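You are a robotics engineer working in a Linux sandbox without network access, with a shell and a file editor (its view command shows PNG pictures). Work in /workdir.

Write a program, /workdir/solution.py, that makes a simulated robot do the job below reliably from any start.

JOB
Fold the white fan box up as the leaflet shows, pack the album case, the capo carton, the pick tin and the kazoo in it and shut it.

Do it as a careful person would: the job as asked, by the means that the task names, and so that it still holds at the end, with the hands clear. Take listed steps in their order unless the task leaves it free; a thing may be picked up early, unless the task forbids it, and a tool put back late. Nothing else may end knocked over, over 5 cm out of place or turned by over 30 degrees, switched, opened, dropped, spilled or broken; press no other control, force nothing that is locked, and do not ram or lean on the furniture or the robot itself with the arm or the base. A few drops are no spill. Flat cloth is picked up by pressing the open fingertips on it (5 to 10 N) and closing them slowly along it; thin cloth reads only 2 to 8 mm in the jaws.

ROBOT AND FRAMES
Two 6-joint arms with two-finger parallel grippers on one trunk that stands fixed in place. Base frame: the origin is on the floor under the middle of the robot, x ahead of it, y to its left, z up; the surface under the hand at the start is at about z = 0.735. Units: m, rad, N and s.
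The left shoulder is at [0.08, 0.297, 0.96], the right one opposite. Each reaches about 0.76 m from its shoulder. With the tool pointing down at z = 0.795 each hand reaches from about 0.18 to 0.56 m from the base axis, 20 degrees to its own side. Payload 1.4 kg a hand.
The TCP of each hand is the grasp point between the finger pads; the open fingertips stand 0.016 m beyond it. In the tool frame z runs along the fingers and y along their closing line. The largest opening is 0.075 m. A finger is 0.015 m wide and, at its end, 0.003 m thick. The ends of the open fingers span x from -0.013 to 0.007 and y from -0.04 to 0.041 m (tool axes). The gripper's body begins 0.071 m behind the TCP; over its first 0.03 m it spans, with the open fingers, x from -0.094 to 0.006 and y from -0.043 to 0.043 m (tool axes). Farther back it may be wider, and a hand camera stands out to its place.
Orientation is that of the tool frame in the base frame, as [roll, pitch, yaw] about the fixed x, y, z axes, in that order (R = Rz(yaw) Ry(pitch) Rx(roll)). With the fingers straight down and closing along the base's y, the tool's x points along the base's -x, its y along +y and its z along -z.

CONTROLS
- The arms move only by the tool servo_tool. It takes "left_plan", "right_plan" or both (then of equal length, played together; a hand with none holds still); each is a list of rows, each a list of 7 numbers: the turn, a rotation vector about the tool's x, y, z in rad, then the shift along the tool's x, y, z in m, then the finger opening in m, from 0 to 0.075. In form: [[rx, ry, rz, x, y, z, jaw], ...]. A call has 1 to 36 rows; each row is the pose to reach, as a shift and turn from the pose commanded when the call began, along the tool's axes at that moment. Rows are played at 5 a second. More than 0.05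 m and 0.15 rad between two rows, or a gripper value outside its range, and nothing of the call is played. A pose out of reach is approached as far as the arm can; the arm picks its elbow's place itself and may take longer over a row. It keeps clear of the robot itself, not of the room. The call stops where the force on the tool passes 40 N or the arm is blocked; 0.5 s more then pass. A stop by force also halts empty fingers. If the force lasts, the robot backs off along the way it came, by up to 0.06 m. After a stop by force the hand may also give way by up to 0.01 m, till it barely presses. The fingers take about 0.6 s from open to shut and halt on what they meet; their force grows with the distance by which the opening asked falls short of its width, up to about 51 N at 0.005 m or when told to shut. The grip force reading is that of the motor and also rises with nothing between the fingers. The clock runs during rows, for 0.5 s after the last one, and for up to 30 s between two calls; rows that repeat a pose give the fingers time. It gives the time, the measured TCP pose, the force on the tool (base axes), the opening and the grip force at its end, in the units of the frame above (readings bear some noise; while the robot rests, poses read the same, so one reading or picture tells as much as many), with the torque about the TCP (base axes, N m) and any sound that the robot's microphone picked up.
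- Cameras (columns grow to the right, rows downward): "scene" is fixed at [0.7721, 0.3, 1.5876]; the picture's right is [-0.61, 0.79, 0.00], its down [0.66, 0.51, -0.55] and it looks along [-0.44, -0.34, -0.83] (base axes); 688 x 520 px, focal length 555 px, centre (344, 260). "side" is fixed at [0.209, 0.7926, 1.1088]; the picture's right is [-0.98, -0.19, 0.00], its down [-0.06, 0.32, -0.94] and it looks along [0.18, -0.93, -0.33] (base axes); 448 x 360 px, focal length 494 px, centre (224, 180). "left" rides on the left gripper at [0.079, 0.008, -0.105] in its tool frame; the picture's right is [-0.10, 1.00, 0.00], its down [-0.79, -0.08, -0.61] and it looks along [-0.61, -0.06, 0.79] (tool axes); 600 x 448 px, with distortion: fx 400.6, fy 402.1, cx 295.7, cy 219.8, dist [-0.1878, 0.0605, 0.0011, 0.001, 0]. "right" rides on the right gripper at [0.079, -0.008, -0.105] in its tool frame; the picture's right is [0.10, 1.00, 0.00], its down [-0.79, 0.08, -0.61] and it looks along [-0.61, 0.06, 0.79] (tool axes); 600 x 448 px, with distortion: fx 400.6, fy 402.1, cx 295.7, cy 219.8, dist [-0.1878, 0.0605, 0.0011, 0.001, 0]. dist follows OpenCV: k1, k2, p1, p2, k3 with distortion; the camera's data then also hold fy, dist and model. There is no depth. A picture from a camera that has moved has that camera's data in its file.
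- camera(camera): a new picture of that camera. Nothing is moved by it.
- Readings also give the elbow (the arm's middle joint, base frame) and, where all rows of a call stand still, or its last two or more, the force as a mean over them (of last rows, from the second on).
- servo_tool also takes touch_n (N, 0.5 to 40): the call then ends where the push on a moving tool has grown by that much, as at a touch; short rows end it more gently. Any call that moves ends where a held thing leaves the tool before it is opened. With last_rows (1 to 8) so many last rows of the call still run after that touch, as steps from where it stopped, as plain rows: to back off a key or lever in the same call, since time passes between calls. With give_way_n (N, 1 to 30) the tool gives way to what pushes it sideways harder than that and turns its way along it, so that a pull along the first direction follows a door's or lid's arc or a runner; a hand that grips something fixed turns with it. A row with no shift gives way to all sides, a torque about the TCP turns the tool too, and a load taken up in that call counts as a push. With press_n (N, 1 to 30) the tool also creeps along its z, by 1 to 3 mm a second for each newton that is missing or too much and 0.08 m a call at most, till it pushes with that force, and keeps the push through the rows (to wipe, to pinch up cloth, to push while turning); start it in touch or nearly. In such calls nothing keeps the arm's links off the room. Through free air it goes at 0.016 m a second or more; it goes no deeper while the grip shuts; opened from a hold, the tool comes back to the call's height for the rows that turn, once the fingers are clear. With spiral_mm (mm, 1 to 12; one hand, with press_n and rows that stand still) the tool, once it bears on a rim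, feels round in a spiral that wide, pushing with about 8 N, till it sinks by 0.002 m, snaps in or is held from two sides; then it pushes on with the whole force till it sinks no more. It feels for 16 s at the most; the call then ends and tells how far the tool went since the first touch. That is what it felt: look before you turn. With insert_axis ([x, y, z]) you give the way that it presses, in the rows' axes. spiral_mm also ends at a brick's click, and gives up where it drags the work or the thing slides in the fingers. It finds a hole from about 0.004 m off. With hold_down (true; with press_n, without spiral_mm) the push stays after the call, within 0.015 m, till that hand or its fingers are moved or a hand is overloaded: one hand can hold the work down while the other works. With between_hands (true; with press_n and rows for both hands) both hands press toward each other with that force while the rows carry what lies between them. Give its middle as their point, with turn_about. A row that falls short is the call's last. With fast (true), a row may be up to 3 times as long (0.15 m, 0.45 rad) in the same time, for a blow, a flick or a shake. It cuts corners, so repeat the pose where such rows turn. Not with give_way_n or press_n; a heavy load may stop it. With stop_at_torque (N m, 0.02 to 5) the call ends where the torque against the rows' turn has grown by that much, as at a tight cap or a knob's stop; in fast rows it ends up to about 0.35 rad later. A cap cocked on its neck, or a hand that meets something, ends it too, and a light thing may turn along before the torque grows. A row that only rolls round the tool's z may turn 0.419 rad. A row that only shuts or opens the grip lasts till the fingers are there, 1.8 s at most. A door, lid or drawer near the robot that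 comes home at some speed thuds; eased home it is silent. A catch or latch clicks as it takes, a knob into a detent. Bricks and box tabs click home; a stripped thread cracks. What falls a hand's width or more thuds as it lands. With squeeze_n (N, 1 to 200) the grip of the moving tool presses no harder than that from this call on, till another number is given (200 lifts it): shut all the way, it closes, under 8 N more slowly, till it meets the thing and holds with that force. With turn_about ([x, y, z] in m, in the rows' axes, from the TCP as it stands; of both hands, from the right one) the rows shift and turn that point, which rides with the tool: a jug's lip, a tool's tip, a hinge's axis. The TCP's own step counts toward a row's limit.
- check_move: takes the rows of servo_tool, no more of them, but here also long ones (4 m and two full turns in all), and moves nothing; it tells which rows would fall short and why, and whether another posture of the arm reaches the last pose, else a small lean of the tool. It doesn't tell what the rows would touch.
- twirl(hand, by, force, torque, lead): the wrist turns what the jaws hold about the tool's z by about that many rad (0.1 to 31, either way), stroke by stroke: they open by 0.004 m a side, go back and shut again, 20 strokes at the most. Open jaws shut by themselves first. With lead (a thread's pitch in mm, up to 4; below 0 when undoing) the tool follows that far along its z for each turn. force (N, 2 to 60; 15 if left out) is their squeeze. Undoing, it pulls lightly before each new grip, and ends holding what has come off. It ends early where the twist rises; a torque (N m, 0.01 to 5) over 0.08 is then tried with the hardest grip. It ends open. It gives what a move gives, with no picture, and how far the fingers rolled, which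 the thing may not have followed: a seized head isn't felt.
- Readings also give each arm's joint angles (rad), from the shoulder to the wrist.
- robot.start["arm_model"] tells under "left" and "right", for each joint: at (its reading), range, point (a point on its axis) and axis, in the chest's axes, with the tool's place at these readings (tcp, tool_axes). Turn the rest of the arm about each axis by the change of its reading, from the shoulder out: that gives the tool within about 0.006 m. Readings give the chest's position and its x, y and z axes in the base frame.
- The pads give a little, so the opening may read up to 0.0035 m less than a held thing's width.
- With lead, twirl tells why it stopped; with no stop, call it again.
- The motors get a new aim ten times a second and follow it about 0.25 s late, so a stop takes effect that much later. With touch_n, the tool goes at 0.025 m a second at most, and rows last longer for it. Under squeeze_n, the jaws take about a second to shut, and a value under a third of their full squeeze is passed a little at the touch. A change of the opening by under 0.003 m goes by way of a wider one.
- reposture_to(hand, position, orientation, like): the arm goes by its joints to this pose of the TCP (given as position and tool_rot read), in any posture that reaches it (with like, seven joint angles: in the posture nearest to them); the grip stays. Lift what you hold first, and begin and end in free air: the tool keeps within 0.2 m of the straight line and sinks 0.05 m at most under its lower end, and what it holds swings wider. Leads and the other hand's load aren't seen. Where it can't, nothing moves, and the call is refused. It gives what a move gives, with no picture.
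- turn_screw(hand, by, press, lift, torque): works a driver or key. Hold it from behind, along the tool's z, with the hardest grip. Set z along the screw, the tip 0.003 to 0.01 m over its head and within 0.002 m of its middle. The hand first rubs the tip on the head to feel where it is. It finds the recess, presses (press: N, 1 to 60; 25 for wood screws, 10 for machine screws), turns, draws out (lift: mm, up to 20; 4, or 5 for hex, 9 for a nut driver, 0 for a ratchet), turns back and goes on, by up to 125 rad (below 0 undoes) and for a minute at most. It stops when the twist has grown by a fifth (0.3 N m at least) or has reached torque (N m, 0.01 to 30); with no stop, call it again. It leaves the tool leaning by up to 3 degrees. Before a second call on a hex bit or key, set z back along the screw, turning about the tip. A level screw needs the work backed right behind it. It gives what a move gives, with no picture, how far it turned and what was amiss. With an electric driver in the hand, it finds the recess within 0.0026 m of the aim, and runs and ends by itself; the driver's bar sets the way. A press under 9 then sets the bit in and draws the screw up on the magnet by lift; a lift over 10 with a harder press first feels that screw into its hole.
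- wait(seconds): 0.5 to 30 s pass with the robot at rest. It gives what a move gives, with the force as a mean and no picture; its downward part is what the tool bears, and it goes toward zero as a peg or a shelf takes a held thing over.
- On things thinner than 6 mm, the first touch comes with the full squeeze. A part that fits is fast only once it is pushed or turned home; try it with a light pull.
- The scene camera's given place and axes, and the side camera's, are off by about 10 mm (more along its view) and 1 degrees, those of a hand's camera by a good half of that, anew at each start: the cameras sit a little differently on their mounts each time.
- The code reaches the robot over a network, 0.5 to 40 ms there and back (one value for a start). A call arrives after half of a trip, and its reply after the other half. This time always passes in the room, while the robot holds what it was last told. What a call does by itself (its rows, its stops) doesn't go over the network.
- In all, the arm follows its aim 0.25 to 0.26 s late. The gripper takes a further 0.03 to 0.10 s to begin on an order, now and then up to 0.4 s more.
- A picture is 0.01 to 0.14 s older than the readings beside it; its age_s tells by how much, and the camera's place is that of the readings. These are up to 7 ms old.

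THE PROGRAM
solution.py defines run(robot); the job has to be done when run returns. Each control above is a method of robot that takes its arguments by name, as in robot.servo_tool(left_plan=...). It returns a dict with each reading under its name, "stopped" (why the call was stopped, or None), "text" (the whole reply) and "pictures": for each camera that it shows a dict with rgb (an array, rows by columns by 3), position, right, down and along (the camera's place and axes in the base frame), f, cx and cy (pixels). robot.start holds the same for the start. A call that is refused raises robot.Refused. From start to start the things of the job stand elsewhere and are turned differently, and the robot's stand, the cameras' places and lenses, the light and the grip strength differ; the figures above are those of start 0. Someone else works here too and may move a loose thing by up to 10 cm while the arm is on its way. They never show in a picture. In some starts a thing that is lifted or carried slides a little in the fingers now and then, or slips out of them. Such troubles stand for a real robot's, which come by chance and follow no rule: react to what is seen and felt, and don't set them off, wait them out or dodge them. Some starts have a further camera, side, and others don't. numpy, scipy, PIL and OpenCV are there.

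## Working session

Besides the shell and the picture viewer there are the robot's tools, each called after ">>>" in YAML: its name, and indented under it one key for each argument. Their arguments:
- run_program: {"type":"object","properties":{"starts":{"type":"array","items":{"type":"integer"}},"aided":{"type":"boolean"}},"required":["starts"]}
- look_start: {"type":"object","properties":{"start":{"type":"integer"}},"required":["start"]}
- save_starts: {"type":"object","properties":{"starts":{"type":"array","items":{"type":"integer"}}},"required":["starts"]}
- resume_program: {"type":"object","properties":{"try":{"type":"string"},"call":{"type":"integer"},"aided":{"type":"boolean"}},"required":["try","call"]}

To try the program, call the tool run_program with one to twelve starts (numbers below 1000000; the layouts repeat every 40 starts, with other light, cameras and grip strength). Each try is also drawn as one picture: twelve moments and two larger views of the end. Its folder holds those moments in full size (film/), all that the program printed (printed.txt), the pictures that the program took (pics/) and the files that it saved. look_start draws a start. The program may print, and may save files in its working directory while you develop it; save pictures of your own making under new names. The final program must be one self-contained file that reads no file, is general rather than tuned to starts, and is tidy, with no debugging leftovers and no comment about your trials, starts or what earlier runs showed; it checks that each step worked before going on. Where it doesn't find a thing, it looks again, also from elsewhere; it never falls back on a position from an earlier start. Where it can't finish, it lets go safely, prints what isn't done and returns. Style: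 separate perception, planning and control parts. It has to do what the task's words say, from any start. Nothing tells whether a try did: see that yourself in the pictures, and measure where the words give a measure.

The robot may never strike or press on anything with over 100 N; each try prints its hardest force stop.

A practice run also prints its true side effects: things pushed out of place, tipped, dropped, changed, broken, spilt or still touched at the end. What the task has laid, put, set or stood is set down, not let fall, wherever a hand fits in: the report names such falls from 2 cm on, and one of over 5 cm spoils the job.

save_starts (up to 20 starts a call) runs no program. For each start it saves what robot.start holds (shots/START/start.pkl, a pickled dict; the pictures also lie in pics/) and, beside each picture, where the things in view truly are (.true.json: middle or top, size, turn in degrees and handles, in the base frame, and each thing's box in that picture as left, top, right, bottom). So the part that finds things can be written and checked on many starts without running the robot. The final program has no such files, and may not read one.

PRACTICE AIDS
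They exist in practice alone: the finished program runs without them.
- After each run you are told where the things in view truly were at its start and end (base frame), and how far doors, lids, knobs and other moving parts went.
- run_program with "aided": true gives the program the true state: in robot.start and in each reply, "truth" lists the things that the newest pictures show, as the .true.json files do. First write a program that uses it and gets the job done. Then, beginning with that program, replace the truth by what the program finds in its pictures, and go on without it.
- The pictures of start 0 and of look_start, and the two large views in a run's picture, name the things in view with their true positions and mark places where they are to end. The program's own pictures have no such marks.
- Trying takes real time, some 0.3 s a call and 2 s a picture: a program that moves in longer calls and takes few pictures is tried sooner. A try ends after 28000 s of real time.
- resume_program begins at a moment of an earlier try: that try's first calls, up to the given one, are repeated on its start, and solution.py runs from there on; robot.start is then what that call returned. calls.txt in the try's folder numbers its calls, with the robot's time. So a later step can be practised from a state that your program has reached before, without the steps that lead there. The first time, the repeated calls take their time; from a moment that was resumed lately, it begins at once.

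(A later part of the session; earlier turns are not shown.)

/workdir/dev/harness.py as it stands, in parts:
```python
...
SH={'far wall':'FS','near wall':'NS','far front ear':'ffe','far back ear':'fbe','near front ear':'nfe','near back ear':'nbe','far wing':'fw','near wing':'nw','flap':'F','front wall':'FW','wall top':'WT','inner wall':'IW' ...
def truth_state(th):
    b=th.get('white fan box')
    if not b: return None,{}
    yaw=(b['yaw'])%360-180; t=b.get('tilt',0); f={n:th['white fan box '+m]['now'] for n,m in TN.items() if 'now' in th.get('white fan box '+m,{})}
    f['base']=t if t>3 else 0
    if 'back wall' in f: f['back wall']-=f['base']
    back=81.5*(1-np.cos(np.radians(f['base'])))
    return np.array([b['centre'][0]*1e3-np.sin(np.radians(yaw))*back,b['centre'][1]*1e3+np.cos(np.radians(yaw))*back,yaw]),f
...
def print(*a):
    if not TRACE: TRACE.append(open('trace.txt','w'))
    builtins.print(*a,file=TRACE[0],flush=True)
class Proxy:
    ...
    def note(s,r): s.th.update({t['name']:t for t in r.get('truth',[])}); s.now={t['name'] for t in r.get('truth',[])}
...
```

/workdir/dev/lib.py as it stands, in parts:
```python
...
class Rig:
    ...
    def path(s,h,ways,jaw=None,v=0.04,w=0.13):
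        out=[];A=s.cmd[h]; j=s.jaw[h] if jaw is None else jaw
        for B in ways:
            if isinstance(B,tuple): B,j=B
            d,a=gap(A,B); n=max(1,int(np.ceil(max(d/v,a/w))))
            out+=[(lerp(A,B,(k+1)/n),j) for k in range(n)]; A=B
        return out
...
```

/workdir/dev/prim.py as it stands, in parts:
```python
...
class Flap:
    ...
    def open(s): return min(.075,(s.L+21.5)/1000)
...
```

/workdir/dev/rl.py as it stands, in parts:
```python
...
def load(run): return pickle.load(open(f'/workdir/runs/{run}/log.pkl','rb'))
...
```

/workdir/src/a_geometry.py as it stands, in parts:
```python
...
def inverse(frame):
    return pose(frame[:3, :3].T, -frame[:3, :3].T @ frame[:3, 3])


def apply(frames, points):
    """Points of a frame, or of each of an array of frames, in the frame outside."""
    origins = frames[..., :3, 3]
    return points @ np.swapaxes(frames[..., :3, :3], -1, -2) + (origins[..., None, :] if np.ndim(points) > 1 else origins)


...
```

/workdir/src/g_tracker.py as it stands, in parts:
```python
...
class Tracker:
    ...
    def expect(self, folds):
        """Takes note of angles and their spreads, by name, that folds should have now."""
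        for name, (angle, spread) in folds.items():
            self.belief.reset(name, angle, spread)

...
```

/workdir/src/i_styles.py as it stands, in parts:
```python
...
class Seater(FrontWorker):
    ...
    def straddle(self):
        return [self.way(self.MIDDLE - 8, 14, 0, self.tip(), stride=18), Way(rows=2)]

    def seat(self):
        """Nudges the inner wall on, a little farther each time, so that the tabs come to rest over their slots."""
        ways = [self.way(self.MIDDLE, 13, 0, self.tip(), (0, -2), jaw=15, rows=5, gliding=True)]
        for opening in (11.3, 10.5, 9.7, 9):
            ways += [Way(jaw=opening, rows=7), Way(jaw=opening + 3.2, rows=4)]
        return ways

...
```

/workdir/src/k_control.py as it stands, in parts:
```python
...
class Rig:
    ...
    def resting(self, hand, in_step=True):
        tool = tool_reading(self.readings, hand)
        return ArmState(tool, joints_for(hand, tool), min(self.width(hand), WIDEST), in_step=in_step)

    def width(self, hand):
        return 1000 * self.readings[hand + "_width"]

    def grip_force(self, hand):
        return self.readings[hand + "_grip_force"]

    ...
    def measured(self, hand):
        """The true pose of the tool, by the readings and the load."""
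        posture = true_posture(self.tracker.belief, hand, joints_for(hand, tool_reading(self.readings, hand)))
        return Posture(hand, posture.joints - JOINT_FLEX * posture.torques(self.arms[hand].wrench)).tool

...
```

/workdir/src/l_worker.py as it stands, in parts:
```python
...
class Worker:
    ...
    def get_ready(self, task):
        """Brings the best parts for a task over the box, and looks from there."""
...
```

>>> resume_program:
  try: "080_start0"
  call: 176
  aided: true

```text
start 0: the program ran to its end; ended at 565 s after 25 calls; force stops 0; side effects: none; picture: runs/081_start0/film.png
truly, at the start (base frame, m): white fan box middle [0.335, -0.064, 0.736], turned -172.0 degrees; album case middle [0.357, 0.255, 0.754], turned -84.0 degrees; white fan box inside top [0.335, -0.066, 0.738], turned -172.0 degrees; capo carton middle [0.432, 0.265, 0.755], turned -81.0 degrees; pick tin middle [0.279, 0.245, 0.753], turned -87.0 degrees; kazoo middle [0.501, 0.274, 0.756], turned -86.0 degrees; white fan box right side middle [0.218, -0.081, 0.736], turned to 0.0 degrees (shut 90.0, open 0.0); white fan box front wall middle [0.32, 0.043, 0.736], turned to -0.0 degrees (shut 90.0, open 0.0); white fan box right front ear middle [0.203, 0.026, 0.736], turned to -0.0 degrees (shut 90.0, open 0.0); white fan box wall top middle [0.316, 0.073, 0.736], turned to -0.0 degrees (shut 90.0, open 0.0); white fan box inner wall middle [0.312, 0.102, 0.736], turned to 0.0 degrees (shut 90.0, open 0.0); white fan box right back ear middle [0.233, -0.187, 0.736], turned to 0.0 degrees (shut 90.0, open 0.0); white fan box back wall middle [0.35, -0.171, 0.736], turned to -0.0 degrees (shut 90.0, open 0.0); white fan box left side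 middle [0.452, -0.048, 0.736], turned to 0.0 degrees (shut 90.0, open 0.0); white fan box left front ear middle [0.437, 0.059, 0.736], turned to -0.0 degrees (shut 90.0, open 0.0); goods board middle [0.39, 0.259, 0.739], turned -82.0 degrees
truly, at the end (base frame, m): white fan box middle [0.408, -0.119, 0.737], turned -170.0 degrees; album case middle [0.357, 0.255, 0.754], turned -84.0 degrees; white fan box inside top [0.408, -0.121, 0.738], turned -170.0 degrees; capo carton middle [0.432, 0.265, 0.755], turned -81.0 degrees; pick tin middle [0.279, 0.245, 0.753], turned -87.0 degrees; kazoo middle [0.501, 0.274, 0.756], turned -86.0 degrees; white fan box wall top middle [0.394, -0.042, 0.791], turned to 69.8 degrees (shut 90.0, open 0.0); white fan box inner wall middle [0.395, -0.046, 0.766], turned to 108.3 degrees (shut 90.0, open 0.0); white fan box front wall middle [0.394, -0.039, 0.763], turned to 89.8 degrees (shut 90.0, open 0.0); white fan box right front ear middle [0.332, -0.053, 0.764], turned to 89.8 degrees (shut 90.0, open 0.0); white fan box left front ear middle [0.456, -0.031, 0.764], turned to 89.8 degrees (shut 90.0, open 0.0); white fan box right side middle [0.317, -0.135, 0.763], turned to 88.3 degrees (shut 90.0, open 0.0); white fan box left side middle [0.499, -0.102, 0.763], turned to 88.3 degrees (shut 90.0, open 0.0); white fan box left back ear middle [0.485, -0.188, 0.764], turned to 83.4 degrees (shut 90.0, open 0.0); white fan box right back ear middle [0.361, -0.211, 0.764], turned to 82.2 degrees (shut 90.0, open 0.0); white fan box back wall middle [0.428, -0.225, 0.737], turned to -0.1 degrees (shut 90.0, open 0.0)
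truly, parts that move: white fan box right side turns from 90 (shut) to 0 (open) degrees: 0 at the start, 0 to 92 on the way, 88.3 at the end; white fan box front wall turns from 90 (shut) to 0 (open) degrees: -0 at the start, -0.6 to 90.1 on the way, 89.8 at the end; white fan box right front ear turns from 90 (shut) to 0 (open) degrees: -0 at the start, -0 to 140.9 on the way, 89.8 at the end; white fan box wall top turns from 90 (shut) to 0 (open) degrees: -0 at the start, -0.1 to 104.4 on the way, 69.8 at the end; white fan box inner wall turns from 90 (shut) to 0 (open) degrees: 0 at the start, 0 to 108.8 on the way, 108.3 at the end; white fan box right back ear turns from 90 (shut) to 0 (open) degrees: 0 at the start, 0 to 82.9 on the way, 82.2 at the end; white fan box back wall turns from 90 (shut) to 0 (open) degrees: -0 at the start, -0.5 to 0.2 on the way, -0.1 at the end; white fan box left side turns from 90 (shut) to 0 (open) degrees: 0 at the start, 0 to 91.9 on the way, 88.3 at the end
```

```bash
cd /workdir; R=$(ls runs | tail -1); cat runs/$R/trace.txt; python dev/lc.py $R 184 215 | cut -c1-230
```

```text
inner wall @176 t509
 [179] l+r box [ 398 -117   11] e[-1.9  4.1  1.5] FW=13/12 WT=61/61 FS=76/75 ffe=80/80 fbe=83/84 NS=78/77 nfe=82/82 nbe=83/83
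   Roller-l(f-1 l18) WallHolder-r(f-1 l33)
 [182] l box [ 399 -116   11] e[-1.8  3.   1.2] NS=78/83
  [187] ['roll_inner_wall:168'] stopped in row 12 (left hand): the held thing left the tool; the commanded pose is now the measured one
  [190] ['roll_inner_wall:171'] stopped in row 30 (left hand): the held thing left the tool; the commanded pose is now the measured one
 [195] l+r box [ 406 -116   12] e[-1.9  2.9  1.6] FW=90/90 WT=76/70 IW=103/109 FS=87/88 ffe=88/90 NS=87/88 nfe=88/90
 [198] l LOST box [ 406 -116   12] e[-1.9  2.9  1.6] 
 [200] sc+l box [ 406 -117   11] e[-2.1  1.5  1.2] nfe=85/90
   TopPresser-l(f-1 l18)
impatient
end @ 201
184 roll_inner_wall:161 t523  L tip[ 17. 118.  55.] aim[ 16. 125.  48.] F[-0.  2.  0.] w46.2 g0 R tip[-93. -36.  19.] aim[-90. -35.  21.] F[-6.  1. 11.] w2.7 g51 | [ 402. -120.   11.] e [-3.  4.  0.] NS=92 nfe=89 FW=48 WT=69 
185 roll_inner_wall:163 t526  L tip[16. 85. 51.] aim[16. 88. 49.] F[-0.  3.  3.] w50.2 g0 | [ 402. -120.   11.] e [-3.  4.  0.] ffe=94 FW=72 WT=79 IW=2 
186 roll_inner_wall:166 t533  L tip[13. 53. 36.] aim[16. 62. 34.] F[-2.  6.  9.] w47.8 g13 R tip[-92. -37.  19.] aim[-91. -35.  21.] F[-5. -0. 10.] w2.7 g51 | [ 403. -121.   11.] e [-3.  5.  0.] FS=92 ffe=112 FW=90 WT=60 IW=50 
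187 roll_inner_wall:168 t536  L tip[19. 68. 24.] aim[16. 72. 16.] F[ 0.  1. -0.] w24.6 g3 R tip[-89. -36.  20.] aim[-91. -35.  21.] F[-1. -0.  3.] w2.4 g51 | [ 406. -119.   12.] e [-6.  3. -1.] FS=88 ffe=90 WT=78 IW=77 stopped in 
188 roll_inner_wall:168 t537  L tip[18. 67. 24.] aim[16. 72. 16.] F[1. 1. 2.] w24.6 g4 R tip[-89. -37.  18.] aim[-91. -35.  21.] F[-3. -2.  9.] w2.4 g51 | [ 406. -119.   12.] e [-6.  3. -1.]  
189 roll_inner_wall:170 t538  L tip[16. 62. 24.] aim[12. 72. 16.] F[ 1. -1.  1.] w24.3 g2 R tip[-96. -34.  20.] aim[-95. -33.  21.] F[-1.  0.  0.] w14.3 g0 | [ 407. -125.   11.] e [-3.  9.  1.] NS=88 FW=88 WT=82 IW=72 
190 roll_inner_wall:171 t545  L tip[16. 73. 21.] aim[16. 78. 15.] F[ 2. -1. -1.] w12.7 g0 | [ 408. -121.   10.] e [-4.  5.  2.] WT=70 IW=109 stopped in row 30 (left hand): the held thing left the tool; the commanded pose is now th
191 roll_inner_wall:171 t549  L tip[16. 77. 18.] aim[16. 78. 15.] F[-1. -1.  1.] w12.7 g0 | [ 408. -119.   10.] e [-4.  3.  2.] FW=90 
192 roll_inner_wall:173 t551  L tip[18. 79. 89.] aim[16. 78. 92.] F[-2.  3. -2.] w29.7 g0 | [ 408. -119.   10.] e [-4.  3.  2.]  
193 roll_inner_wall:174 t553  R tip[-93. -36.  94.] aim[-93. -35.  95.] F[ 0.  0. -1.] w45.4 g0 | [ 408. -119.   10.] e [-4.  3.  2.]  
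196 lock_front:189 t558  L tip[18. 79. 91.] aim[14. 79. 92.] F[ 1. -0. -1.] w29.7 g0 R tip[-189. -241.  248.] aim[-188. -241.  249.] F[ 1. -0. -1.] w45.4 g0 | [ 408. -119.   10.] e [-2.  3.  2.]  
197 lock_front:189 t559  L tip[  7.  78. 107.] aim[  6.  77. 112.] F[ 0.  0. -1.] w1.6 g0 | [ 408. -119.   10.] e [-2.  3.  2.]  
201 lock_front:190 t565  L tip[  4.  76. 112.] aim[  6.  77. 112.] F[-0.  1. -2.] w1.6 g0 R tip[-186. -241.  248.] aim[-186. -241.  249.] F[-1.  0.  0.] w45.4 g0 | [ 408. -119.   10.] e [-2.  2.  1.]  
```

View /workdir/dev/v/a.png

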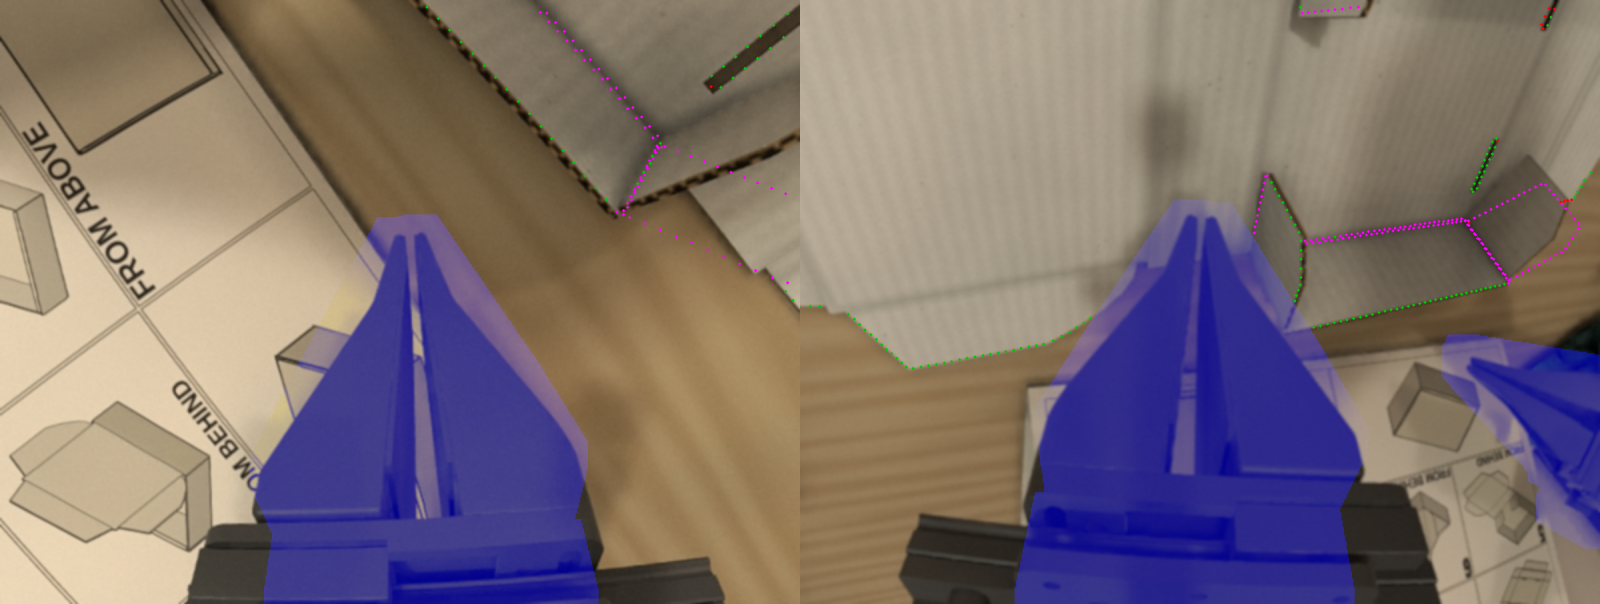

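```bash
cd /workdir; cat > dev/x_mid.py <<'EOF'
"""resume in the middle of a step: tracker from the step's checkpoint, box and folds from a log's truth"""
import harness,pickle,numpy as np
from harness import print,truth_state,SH
def launch(robot,run,step,call,body,names=('front wall','wall top','inner wall','far wall','near wall')):
  def hook(job,J,P):
    from m_job import inverse,apply,TIP_Z,Z,polar
    L=pickle.load(open(f'/workdir/runs/{run}/log.pkl','rb')); c=[c for c in L['calls'] if c['n']==call][0]
    job.rig.readings=robot.start; job.rig.arms={h:job.rig.resting(h,False) for h in('left','right')}; P.n=call
    P.th=[l for l in L['looks'] if l['n']<=call][-1]['th']; P.note(robot.start)
    job.tracker.belief.mean[:]=c['belief']; job.tracker.expect({n:(a,2) for n,a in c['truth'][1].items()})
    def go(tag,part,ways,squeeze=None):
        job.do((part,ways),squeeze=squeeze); tb,tf=truth_state(P.th); h=part.hand; t=inverse(job.tracker.box)@job.rig.measured(h)
        a=np.cumsum([tf[n] for n in names[:3]]); tab=81.5+np.cos(np.radians(a))@[53,7,53.5]
        print(tag,apply(t,TIP_Z*Z).round(),'w%.1f g%.0f'%(job.rig.width(h),job.rig.grip_force(h)),'F',(np.array(job.rig.readings[h+'_contact_force'])@job.tracker.box[:3,:3]).round(),' '.join(f'{SH[n]}={tf[n]:.1f}' for n in names),'tab %.1f'%tab)
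    def work(): body(job,J,go)
    job.work=work
  harness.launch(robot,resume=f'/workdir/runs/{run}/{step}.pkl',hook=hook)
EOF
cat > solution.py <<'EOF'
import sys; sys.path.insert(0,'/workdir/dev')
import x_mid
def body(job,J,go):
    W=J.Way
    s,=job.get_ready(job.planner.stages['inner wall'][1])
    go('str',s,s.straddle()); go('15',s,s.seat()[:1])
    for w in(11.3,10.5,9.7,9):
        go(w,s,[W(jaw=w,rows=7)]); go('  o',s,[W(jaw=w+3.2,rows=4)])
    m=lambda z,F,**k: s.way(s.MIDDLE,z,0,s.tip(),(0,-F),**k)
    go('up',s,[m(38,0,jaw=14,rows=5),W(rows=2)])
    go('pinch',s,[W(jaw=0,rows=8)],squeeze=12)
    go('slide',s,[m(22,14,rows=6),W(rows=3)])
    go('slide',s,[m(8,18,rows=6),W(rows=3)])
    go('open',s,[m(12,0,rows=3),W(jaw=14,rows=5,gliding=True),W(rows=3)],squeeze=200)
def run(robot): x_mid.launch(robot,'081_start0','inner_wall',201,body)
EOF
```

```text
(no output)
```

>>> resume_program:
  try: "081_start0"
  call: 201
  aided: true

```text
start 0: the program ran to its end; ended at 599 s after 20 calls; force stops 0; side effects: none; picture: runs/082_start0/film.png
truly, at the start (base frame, m): white fan box middle [0.335, -0.064, 0.736], turned -172.0 degrees; album case middle [0.357, 0.255, 0.754], turned -84.0 degrees; white fan box inside top [0.335, -0.066, 0.738], turned -172.0 degrees; capo carton middle [0.432, 0.265, 0.755], turned -81.0 degrees; pick tin middle [0.279, 0.245, 0.753], turned -87.0 degrees; kazoo middle [0.501, 0.274, 0.756], turned -86.0 degrees; white fan box right side middle [0.218, -0.081, 0.736], turned to 0.0 degrees (shut 90.0, open 0.0); white fan box front wall middle [0.32, 0.043, 0.736], turned to -0.0 degrees (shut 90.0, open 0.0); white fan box right front ear middle [0.203, 0.026, 0.736], turned to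 -0.0 degrees (shut 90.0, open 0.0); white fan box wall top middle [0.316, 0.073, 0.736], turned to -0.0 degrees (shut 90.0, open 0.0); white fan box inner wall middle [0.312, 0.102, 0.736], turned to 0.0 degrees (shut 90.0, open 0.0); white fan box right back ear middle [0.233, -0.187, 0.736], turned to 0.0 degrees (shut 90.0, open 0.0); white fan box back wall middle [0.35, -0.171, 0.736], turned to -0.0 degrees (shut 90.0, open 0.0); white fan box left side middle [0.452, -0.048, 0.736], turned to 0.0 degrees (shut 90.0, open 0.0); white fan box left front ear middle [0.437, 0.059, 0.736], turned to -0.0 degrees (shut 90.0, open 0.0); goods board middle [0.39, 0.259, 0.739], turned -82.0 degrees
truly, at the end (base frame, m): white fan box middle [0.409, -0.117, 0.736], turned -170.0 degrees; album case middle [0.357, 0.255, 0.754], turned -84.0 degrees; white fan box inside top [0.41, -0.119, 0.738], turned -170.0 degrees; capo carton middle [0.432, 0.265, 0.755], turned -81.0 degrees; pick tin middle [0.279, 0.245, 0.753], turned -87.0 degrees; kazoo middle [0.501, 0.274, 0.756], turned -86.0 degrees; white fan box wall top middle [0.396, -0.039, 0.79], turned to 80.3 degrees (shut 90.0, open 0.0); white fan box inner wall middle [0.397, -0.043, 0.765], turned to 98.8 degrees (shut 90.0, open 0.0); white fan box front wall middle [0.395, -0.036, 0.763], turned to 89.5 degrees (shut 90.0, open 0.0); white fan box left front ear middle [0.458, -0.029, 0.764], turned to 89.6 degrees (shut 90.0, open 0.0); white fan box right front ear middle [0.334, -0.05, 0.764], turned to 89.6 degrees (shut 90.0, open 0.0); white fan box left side middle [0.5, -0.101, 0.763], turned to 88.8 degrees (shut 90.0, open 0.0); white fan box right side middle [0.319, -0.133, 0.763], turned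 to 88.8 degrees (shut 90.0, open 0.0); white fan box left back ear middle [0.485, -0.186, 0.764], turned to 83.2 degrees (shut 90.0, open 0.0); white fan box right back ear middle [0.362, -0.209, 0.764], turned to 82.1 degrees (shut 90.0, open 0.0); white fan box back wall middle [0.428, -0.224, 0.736], turned to 0.0 degrees (shut 90.0, open 0.0)
truly, parts that move: white fan box right side turns from 90 (shut) to 0 (open) degrees: 0 at the start, 0 to 92 on the way, 88.8 at the end; white fan box front wall turns from 90 (shut) to 0 (open) degrees: -0 at the start, -0 to 90.3 on the way, 89.5 at the end; white fan box right front ear turns from 90 (shut) to 0 (open) degrees: -0 at the start, -0 to 90 on the way, 89.6 at the end; white fan box wall top turns from 90 (shut) to 0 (open) degrees: -0 at the start, -0 to 82.1 on the way, 80.3 at the end; white fan box inner wall turns from 90 (shut) to 0 (open) degrees: 0 at the start, 0 to 108.8 on the way, 98.8 at the end; white fan box right back ear turns from 90 (shut) to 0 (open) degrees: 0 at the start, 0 to 82.8 on the way, 82.1 at the end; white fan box back wall turns from 90 (shut) to 0 (open) degrees: -0 at the start, -0.1 to 0.1 on the way, 0 at the end; white fan box left side turns from 90 (shut) to 0 (open) degrees: 0 at the start, 0 to 91.9 on the way, 88.8 at the end
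```

```bash
cd /workdir; R=$(ls runs | tail -1); cat runs/$R/trace.txt; cat src/g_tracker.py
```

```text
 [204] l box [ 406 -117   11] e[-2.2  1.8  1.2] FW=91/90 WT=70/70 IW=108/108 FS=90/88 ffe=90/90 fbe=82/83 NS=88/88 nfe=90/90 nbe=82/82
   Seater-l(f-1 l18)
str [15. 73. 13.] w49.7 g0 F [0. 0. 0.] FW=89.8 WT=69.8 IW=108.3 FS=88.3 NS=88.3 tab 73.2
15 [14. 82.  9.] w14.6 g0 F [ 1. -3. -1.] FW=89.8 WT=69.6 IW=108.5 FS=88.3 NS=88.3 tab 73.2
11.3 [14. 83.  8.] w11.9 g0 F [ 1. -1. -1.] FW=89.8 WT=69.6 IW=108.4 FS=88.3 NS=88.3 tab 73.1
  o [13. 85.  8.] w14.9 g0 F [-1. -0. -0.] FW=89.8 WT=69.7 IW=108.3 FS=88.3 NS=88.3 tab 73.1
  [209] [] stopped in row 2 (left hand): the held thing left the tool; the commanded pose is now the measured one
10.5 [13. 84.  9.] w10.5 g1 F [-1.  1. -1.] FW=89.7 WT=77.1 IW=102.4 FS=88.6 NS=88.6 tab 74.2
  o [14. 84.  9.] w13.5 g0 F [ 1.  1. -1.] FW=89.6 WT=77.9 IW=101.2 FS=88.6 NS=88.6 tab 73.8
9.7 [14. 84.  9.] w9.7 g4 F [-1.  0. -0.] FW=89.7 WT=78.5 IW=101.8 FS=88.6 NS=88.6 tab 74.9
  o [14. 84.  9.] w12.7 g0 F [-0.  1. -1.] FW=89.6 WT=78.9 IW=100.2 FS=88.7 NS=88.7 tab 73.8
  [214] [] stopped in row 3 (left hand): the held thing left the tool; the commanded pose is now the measured one
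  [215] [] heard: click, click
9 [14. 84.  9.] w8.9 g28 F [ 1. -0.  2.] FW=90.1 WT=80.1 IW=100.4 FS=88.8 NS=88.8 tab 75.1
  o [14. 84.  9.] w11.9 g0 F [ 1. -1. -1.] FW=89.5 WT=80.0 IW=99.1 FS=88.8 NS=88.8 tab 73.8
up [18. 80. 39.] w13.8 g0 F [-0. -1. -1.] FW=89.6 WT=80.0 IW=99.1 FS=88.8 NS=88.8 tab 73.8
pinch [18. 80. 41.] w9.2 g19 F [-1.  1.  0.] FW=89.6 WT=80.1 IW=100.0 FS=88.8 NS=88.8 tab 74.7
slide [18. 78. 37.] w9.2 g19 F [-1.  1. 22.] FW=90.1 WT=80.3 IW=100.1 FS=88.8 NS=88.8 tab 75.0
slide [16. 79. 31.] w9.2 g20 F [-3.  2. 28.] FW=90.3 WT=80.3 IW=100.0 FS=88.8 NS=88.8 tab 74.9
open [22. 76. 33.] w14.3 g0 F [ 0. -0.  1.] FW=89.5 WT=80.3 IW=98.8 FS=88.8 NS=88.8 tab 73.8
end @ 221
from f_room import *
# ======================================================================================================================
# Perception: keeping track of the box
# ======================================================================================================================

GOOD_FIT = 0.37


class Tracker:
    """Holds what is believed about the box, the arms and the cameras, and corrects it by pictures."""

    def __init__(self):
        self.belief = first_belief()
        self.random = np.random.default_rng(0)
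        self.last_joints = {hand: np.zeros(6) for hand in HANDS}

    @property
    def box(self):
        return box_frame(self.belief)

    @property
    def folds(self):
        return fold_angles(self.belief)

    def expect(self, folds):
        """Takes note of angles and their spreads, by name, that folds should have now."""
        for name, (angle, spread) in folds.items():
            self.belief.reset(name, angle, spread)

    def unsettle(self, shift=3.0, turn_by=1.0, folds=1.0):
        """Takes note that the box was touched."""
        self.belief.loosen("box", [shift, shift, turn_by])
        for name, angle in self.folds.items():
            if abs(angle) > 5:
                self.belief.loosen(name, folds)

    def note_posture(self, view):
        if view.camera in HANDS:
            joints = view.joints[view.camera]
            kept = np.exp(-(length(joints - self.last_joints[view.camera]) / 0.7) ** 2)
            self.belief.fade(view.camera + " slack", min(kept, 0.95), SLACK)
            self.last_joints[view.camera] = joints

    def fit_box(self, prior, view):
        """The belief after one picture, the log odds that the picture supports it, and the share of matched edges."""
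        free = free_pixels(prior, view)

        def model(belief):
            edges = unmasked(box_edges(view, camera_pose(belief, view), box_frame(belief), fold_angles(belief)), view, free)
            return edges, box_slopes(belief, view, edges)

        belief, edges, matched = fit_edges(view, prior, prior, model, free, self.random)
        odds = 2 * edges.weights @ (matched - np.where(edges.kinds == ANY_STEP, 0.2, 0.35))
        surprise = length(np.linalg.solve(prior.root(), belief.mean - prior.mean)) ** 2 / 2
        return belief, odds - surprise, edges.weights @ matched / (edges.weights.sum() + 3)

    def correct(self, views, doubts=()):
        """Corrects the belief by pictures of one moment. Doubts are other states of the folds that may be the case.

        Returns whether a picture showed the box where it was expected.
        """
        for view in views:
            self.note_posture(view)
        results = []
        for doubt in ({}, *doubts):
            belief, total, found = self.belief.copy(), -2.0 * bool(doubt), False
            for name, (angle, spread) in doubt.items():
                belief.reset(name, angle, spread)
            for view in views:
                fitted, odds, share = self.fit_box(belief, view)
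                if share > GOOD_FIT and odds > 0:
                    belief, total, found = fitted, total + odds, True
            results.append((found, total, belief))
        found, _, belief = max(results, key=lambda result: result[:2])
        if found:
            self.belief = belief
        return found

    def search(self, view, middle, spans, doubts=()):
        """Looks for the box within spans in x, y and yaw around a place."""
        before = self.belief.copy()
        place, contrast = search_box(self.belief, view, middle, spans)
        self.belief.reset("box", place, [12, 12, 3])
        if contrast > 0.2 and self.correct([view], doubts):
            return True
        self.belief = before
        return False

    def fit_fingers(self, view):
        """Corrects the mount of a hand's camera by the outlines of the open fingers."""
        belief, edges, matched = fit_edges(view, self.belief, self.belief, lambda state: finger_edges(state, view),
                                           None, self.random)
        if edges.weights @ matched > GOOD_FIT * edges.weights.sum():
            self.belief = belief
```

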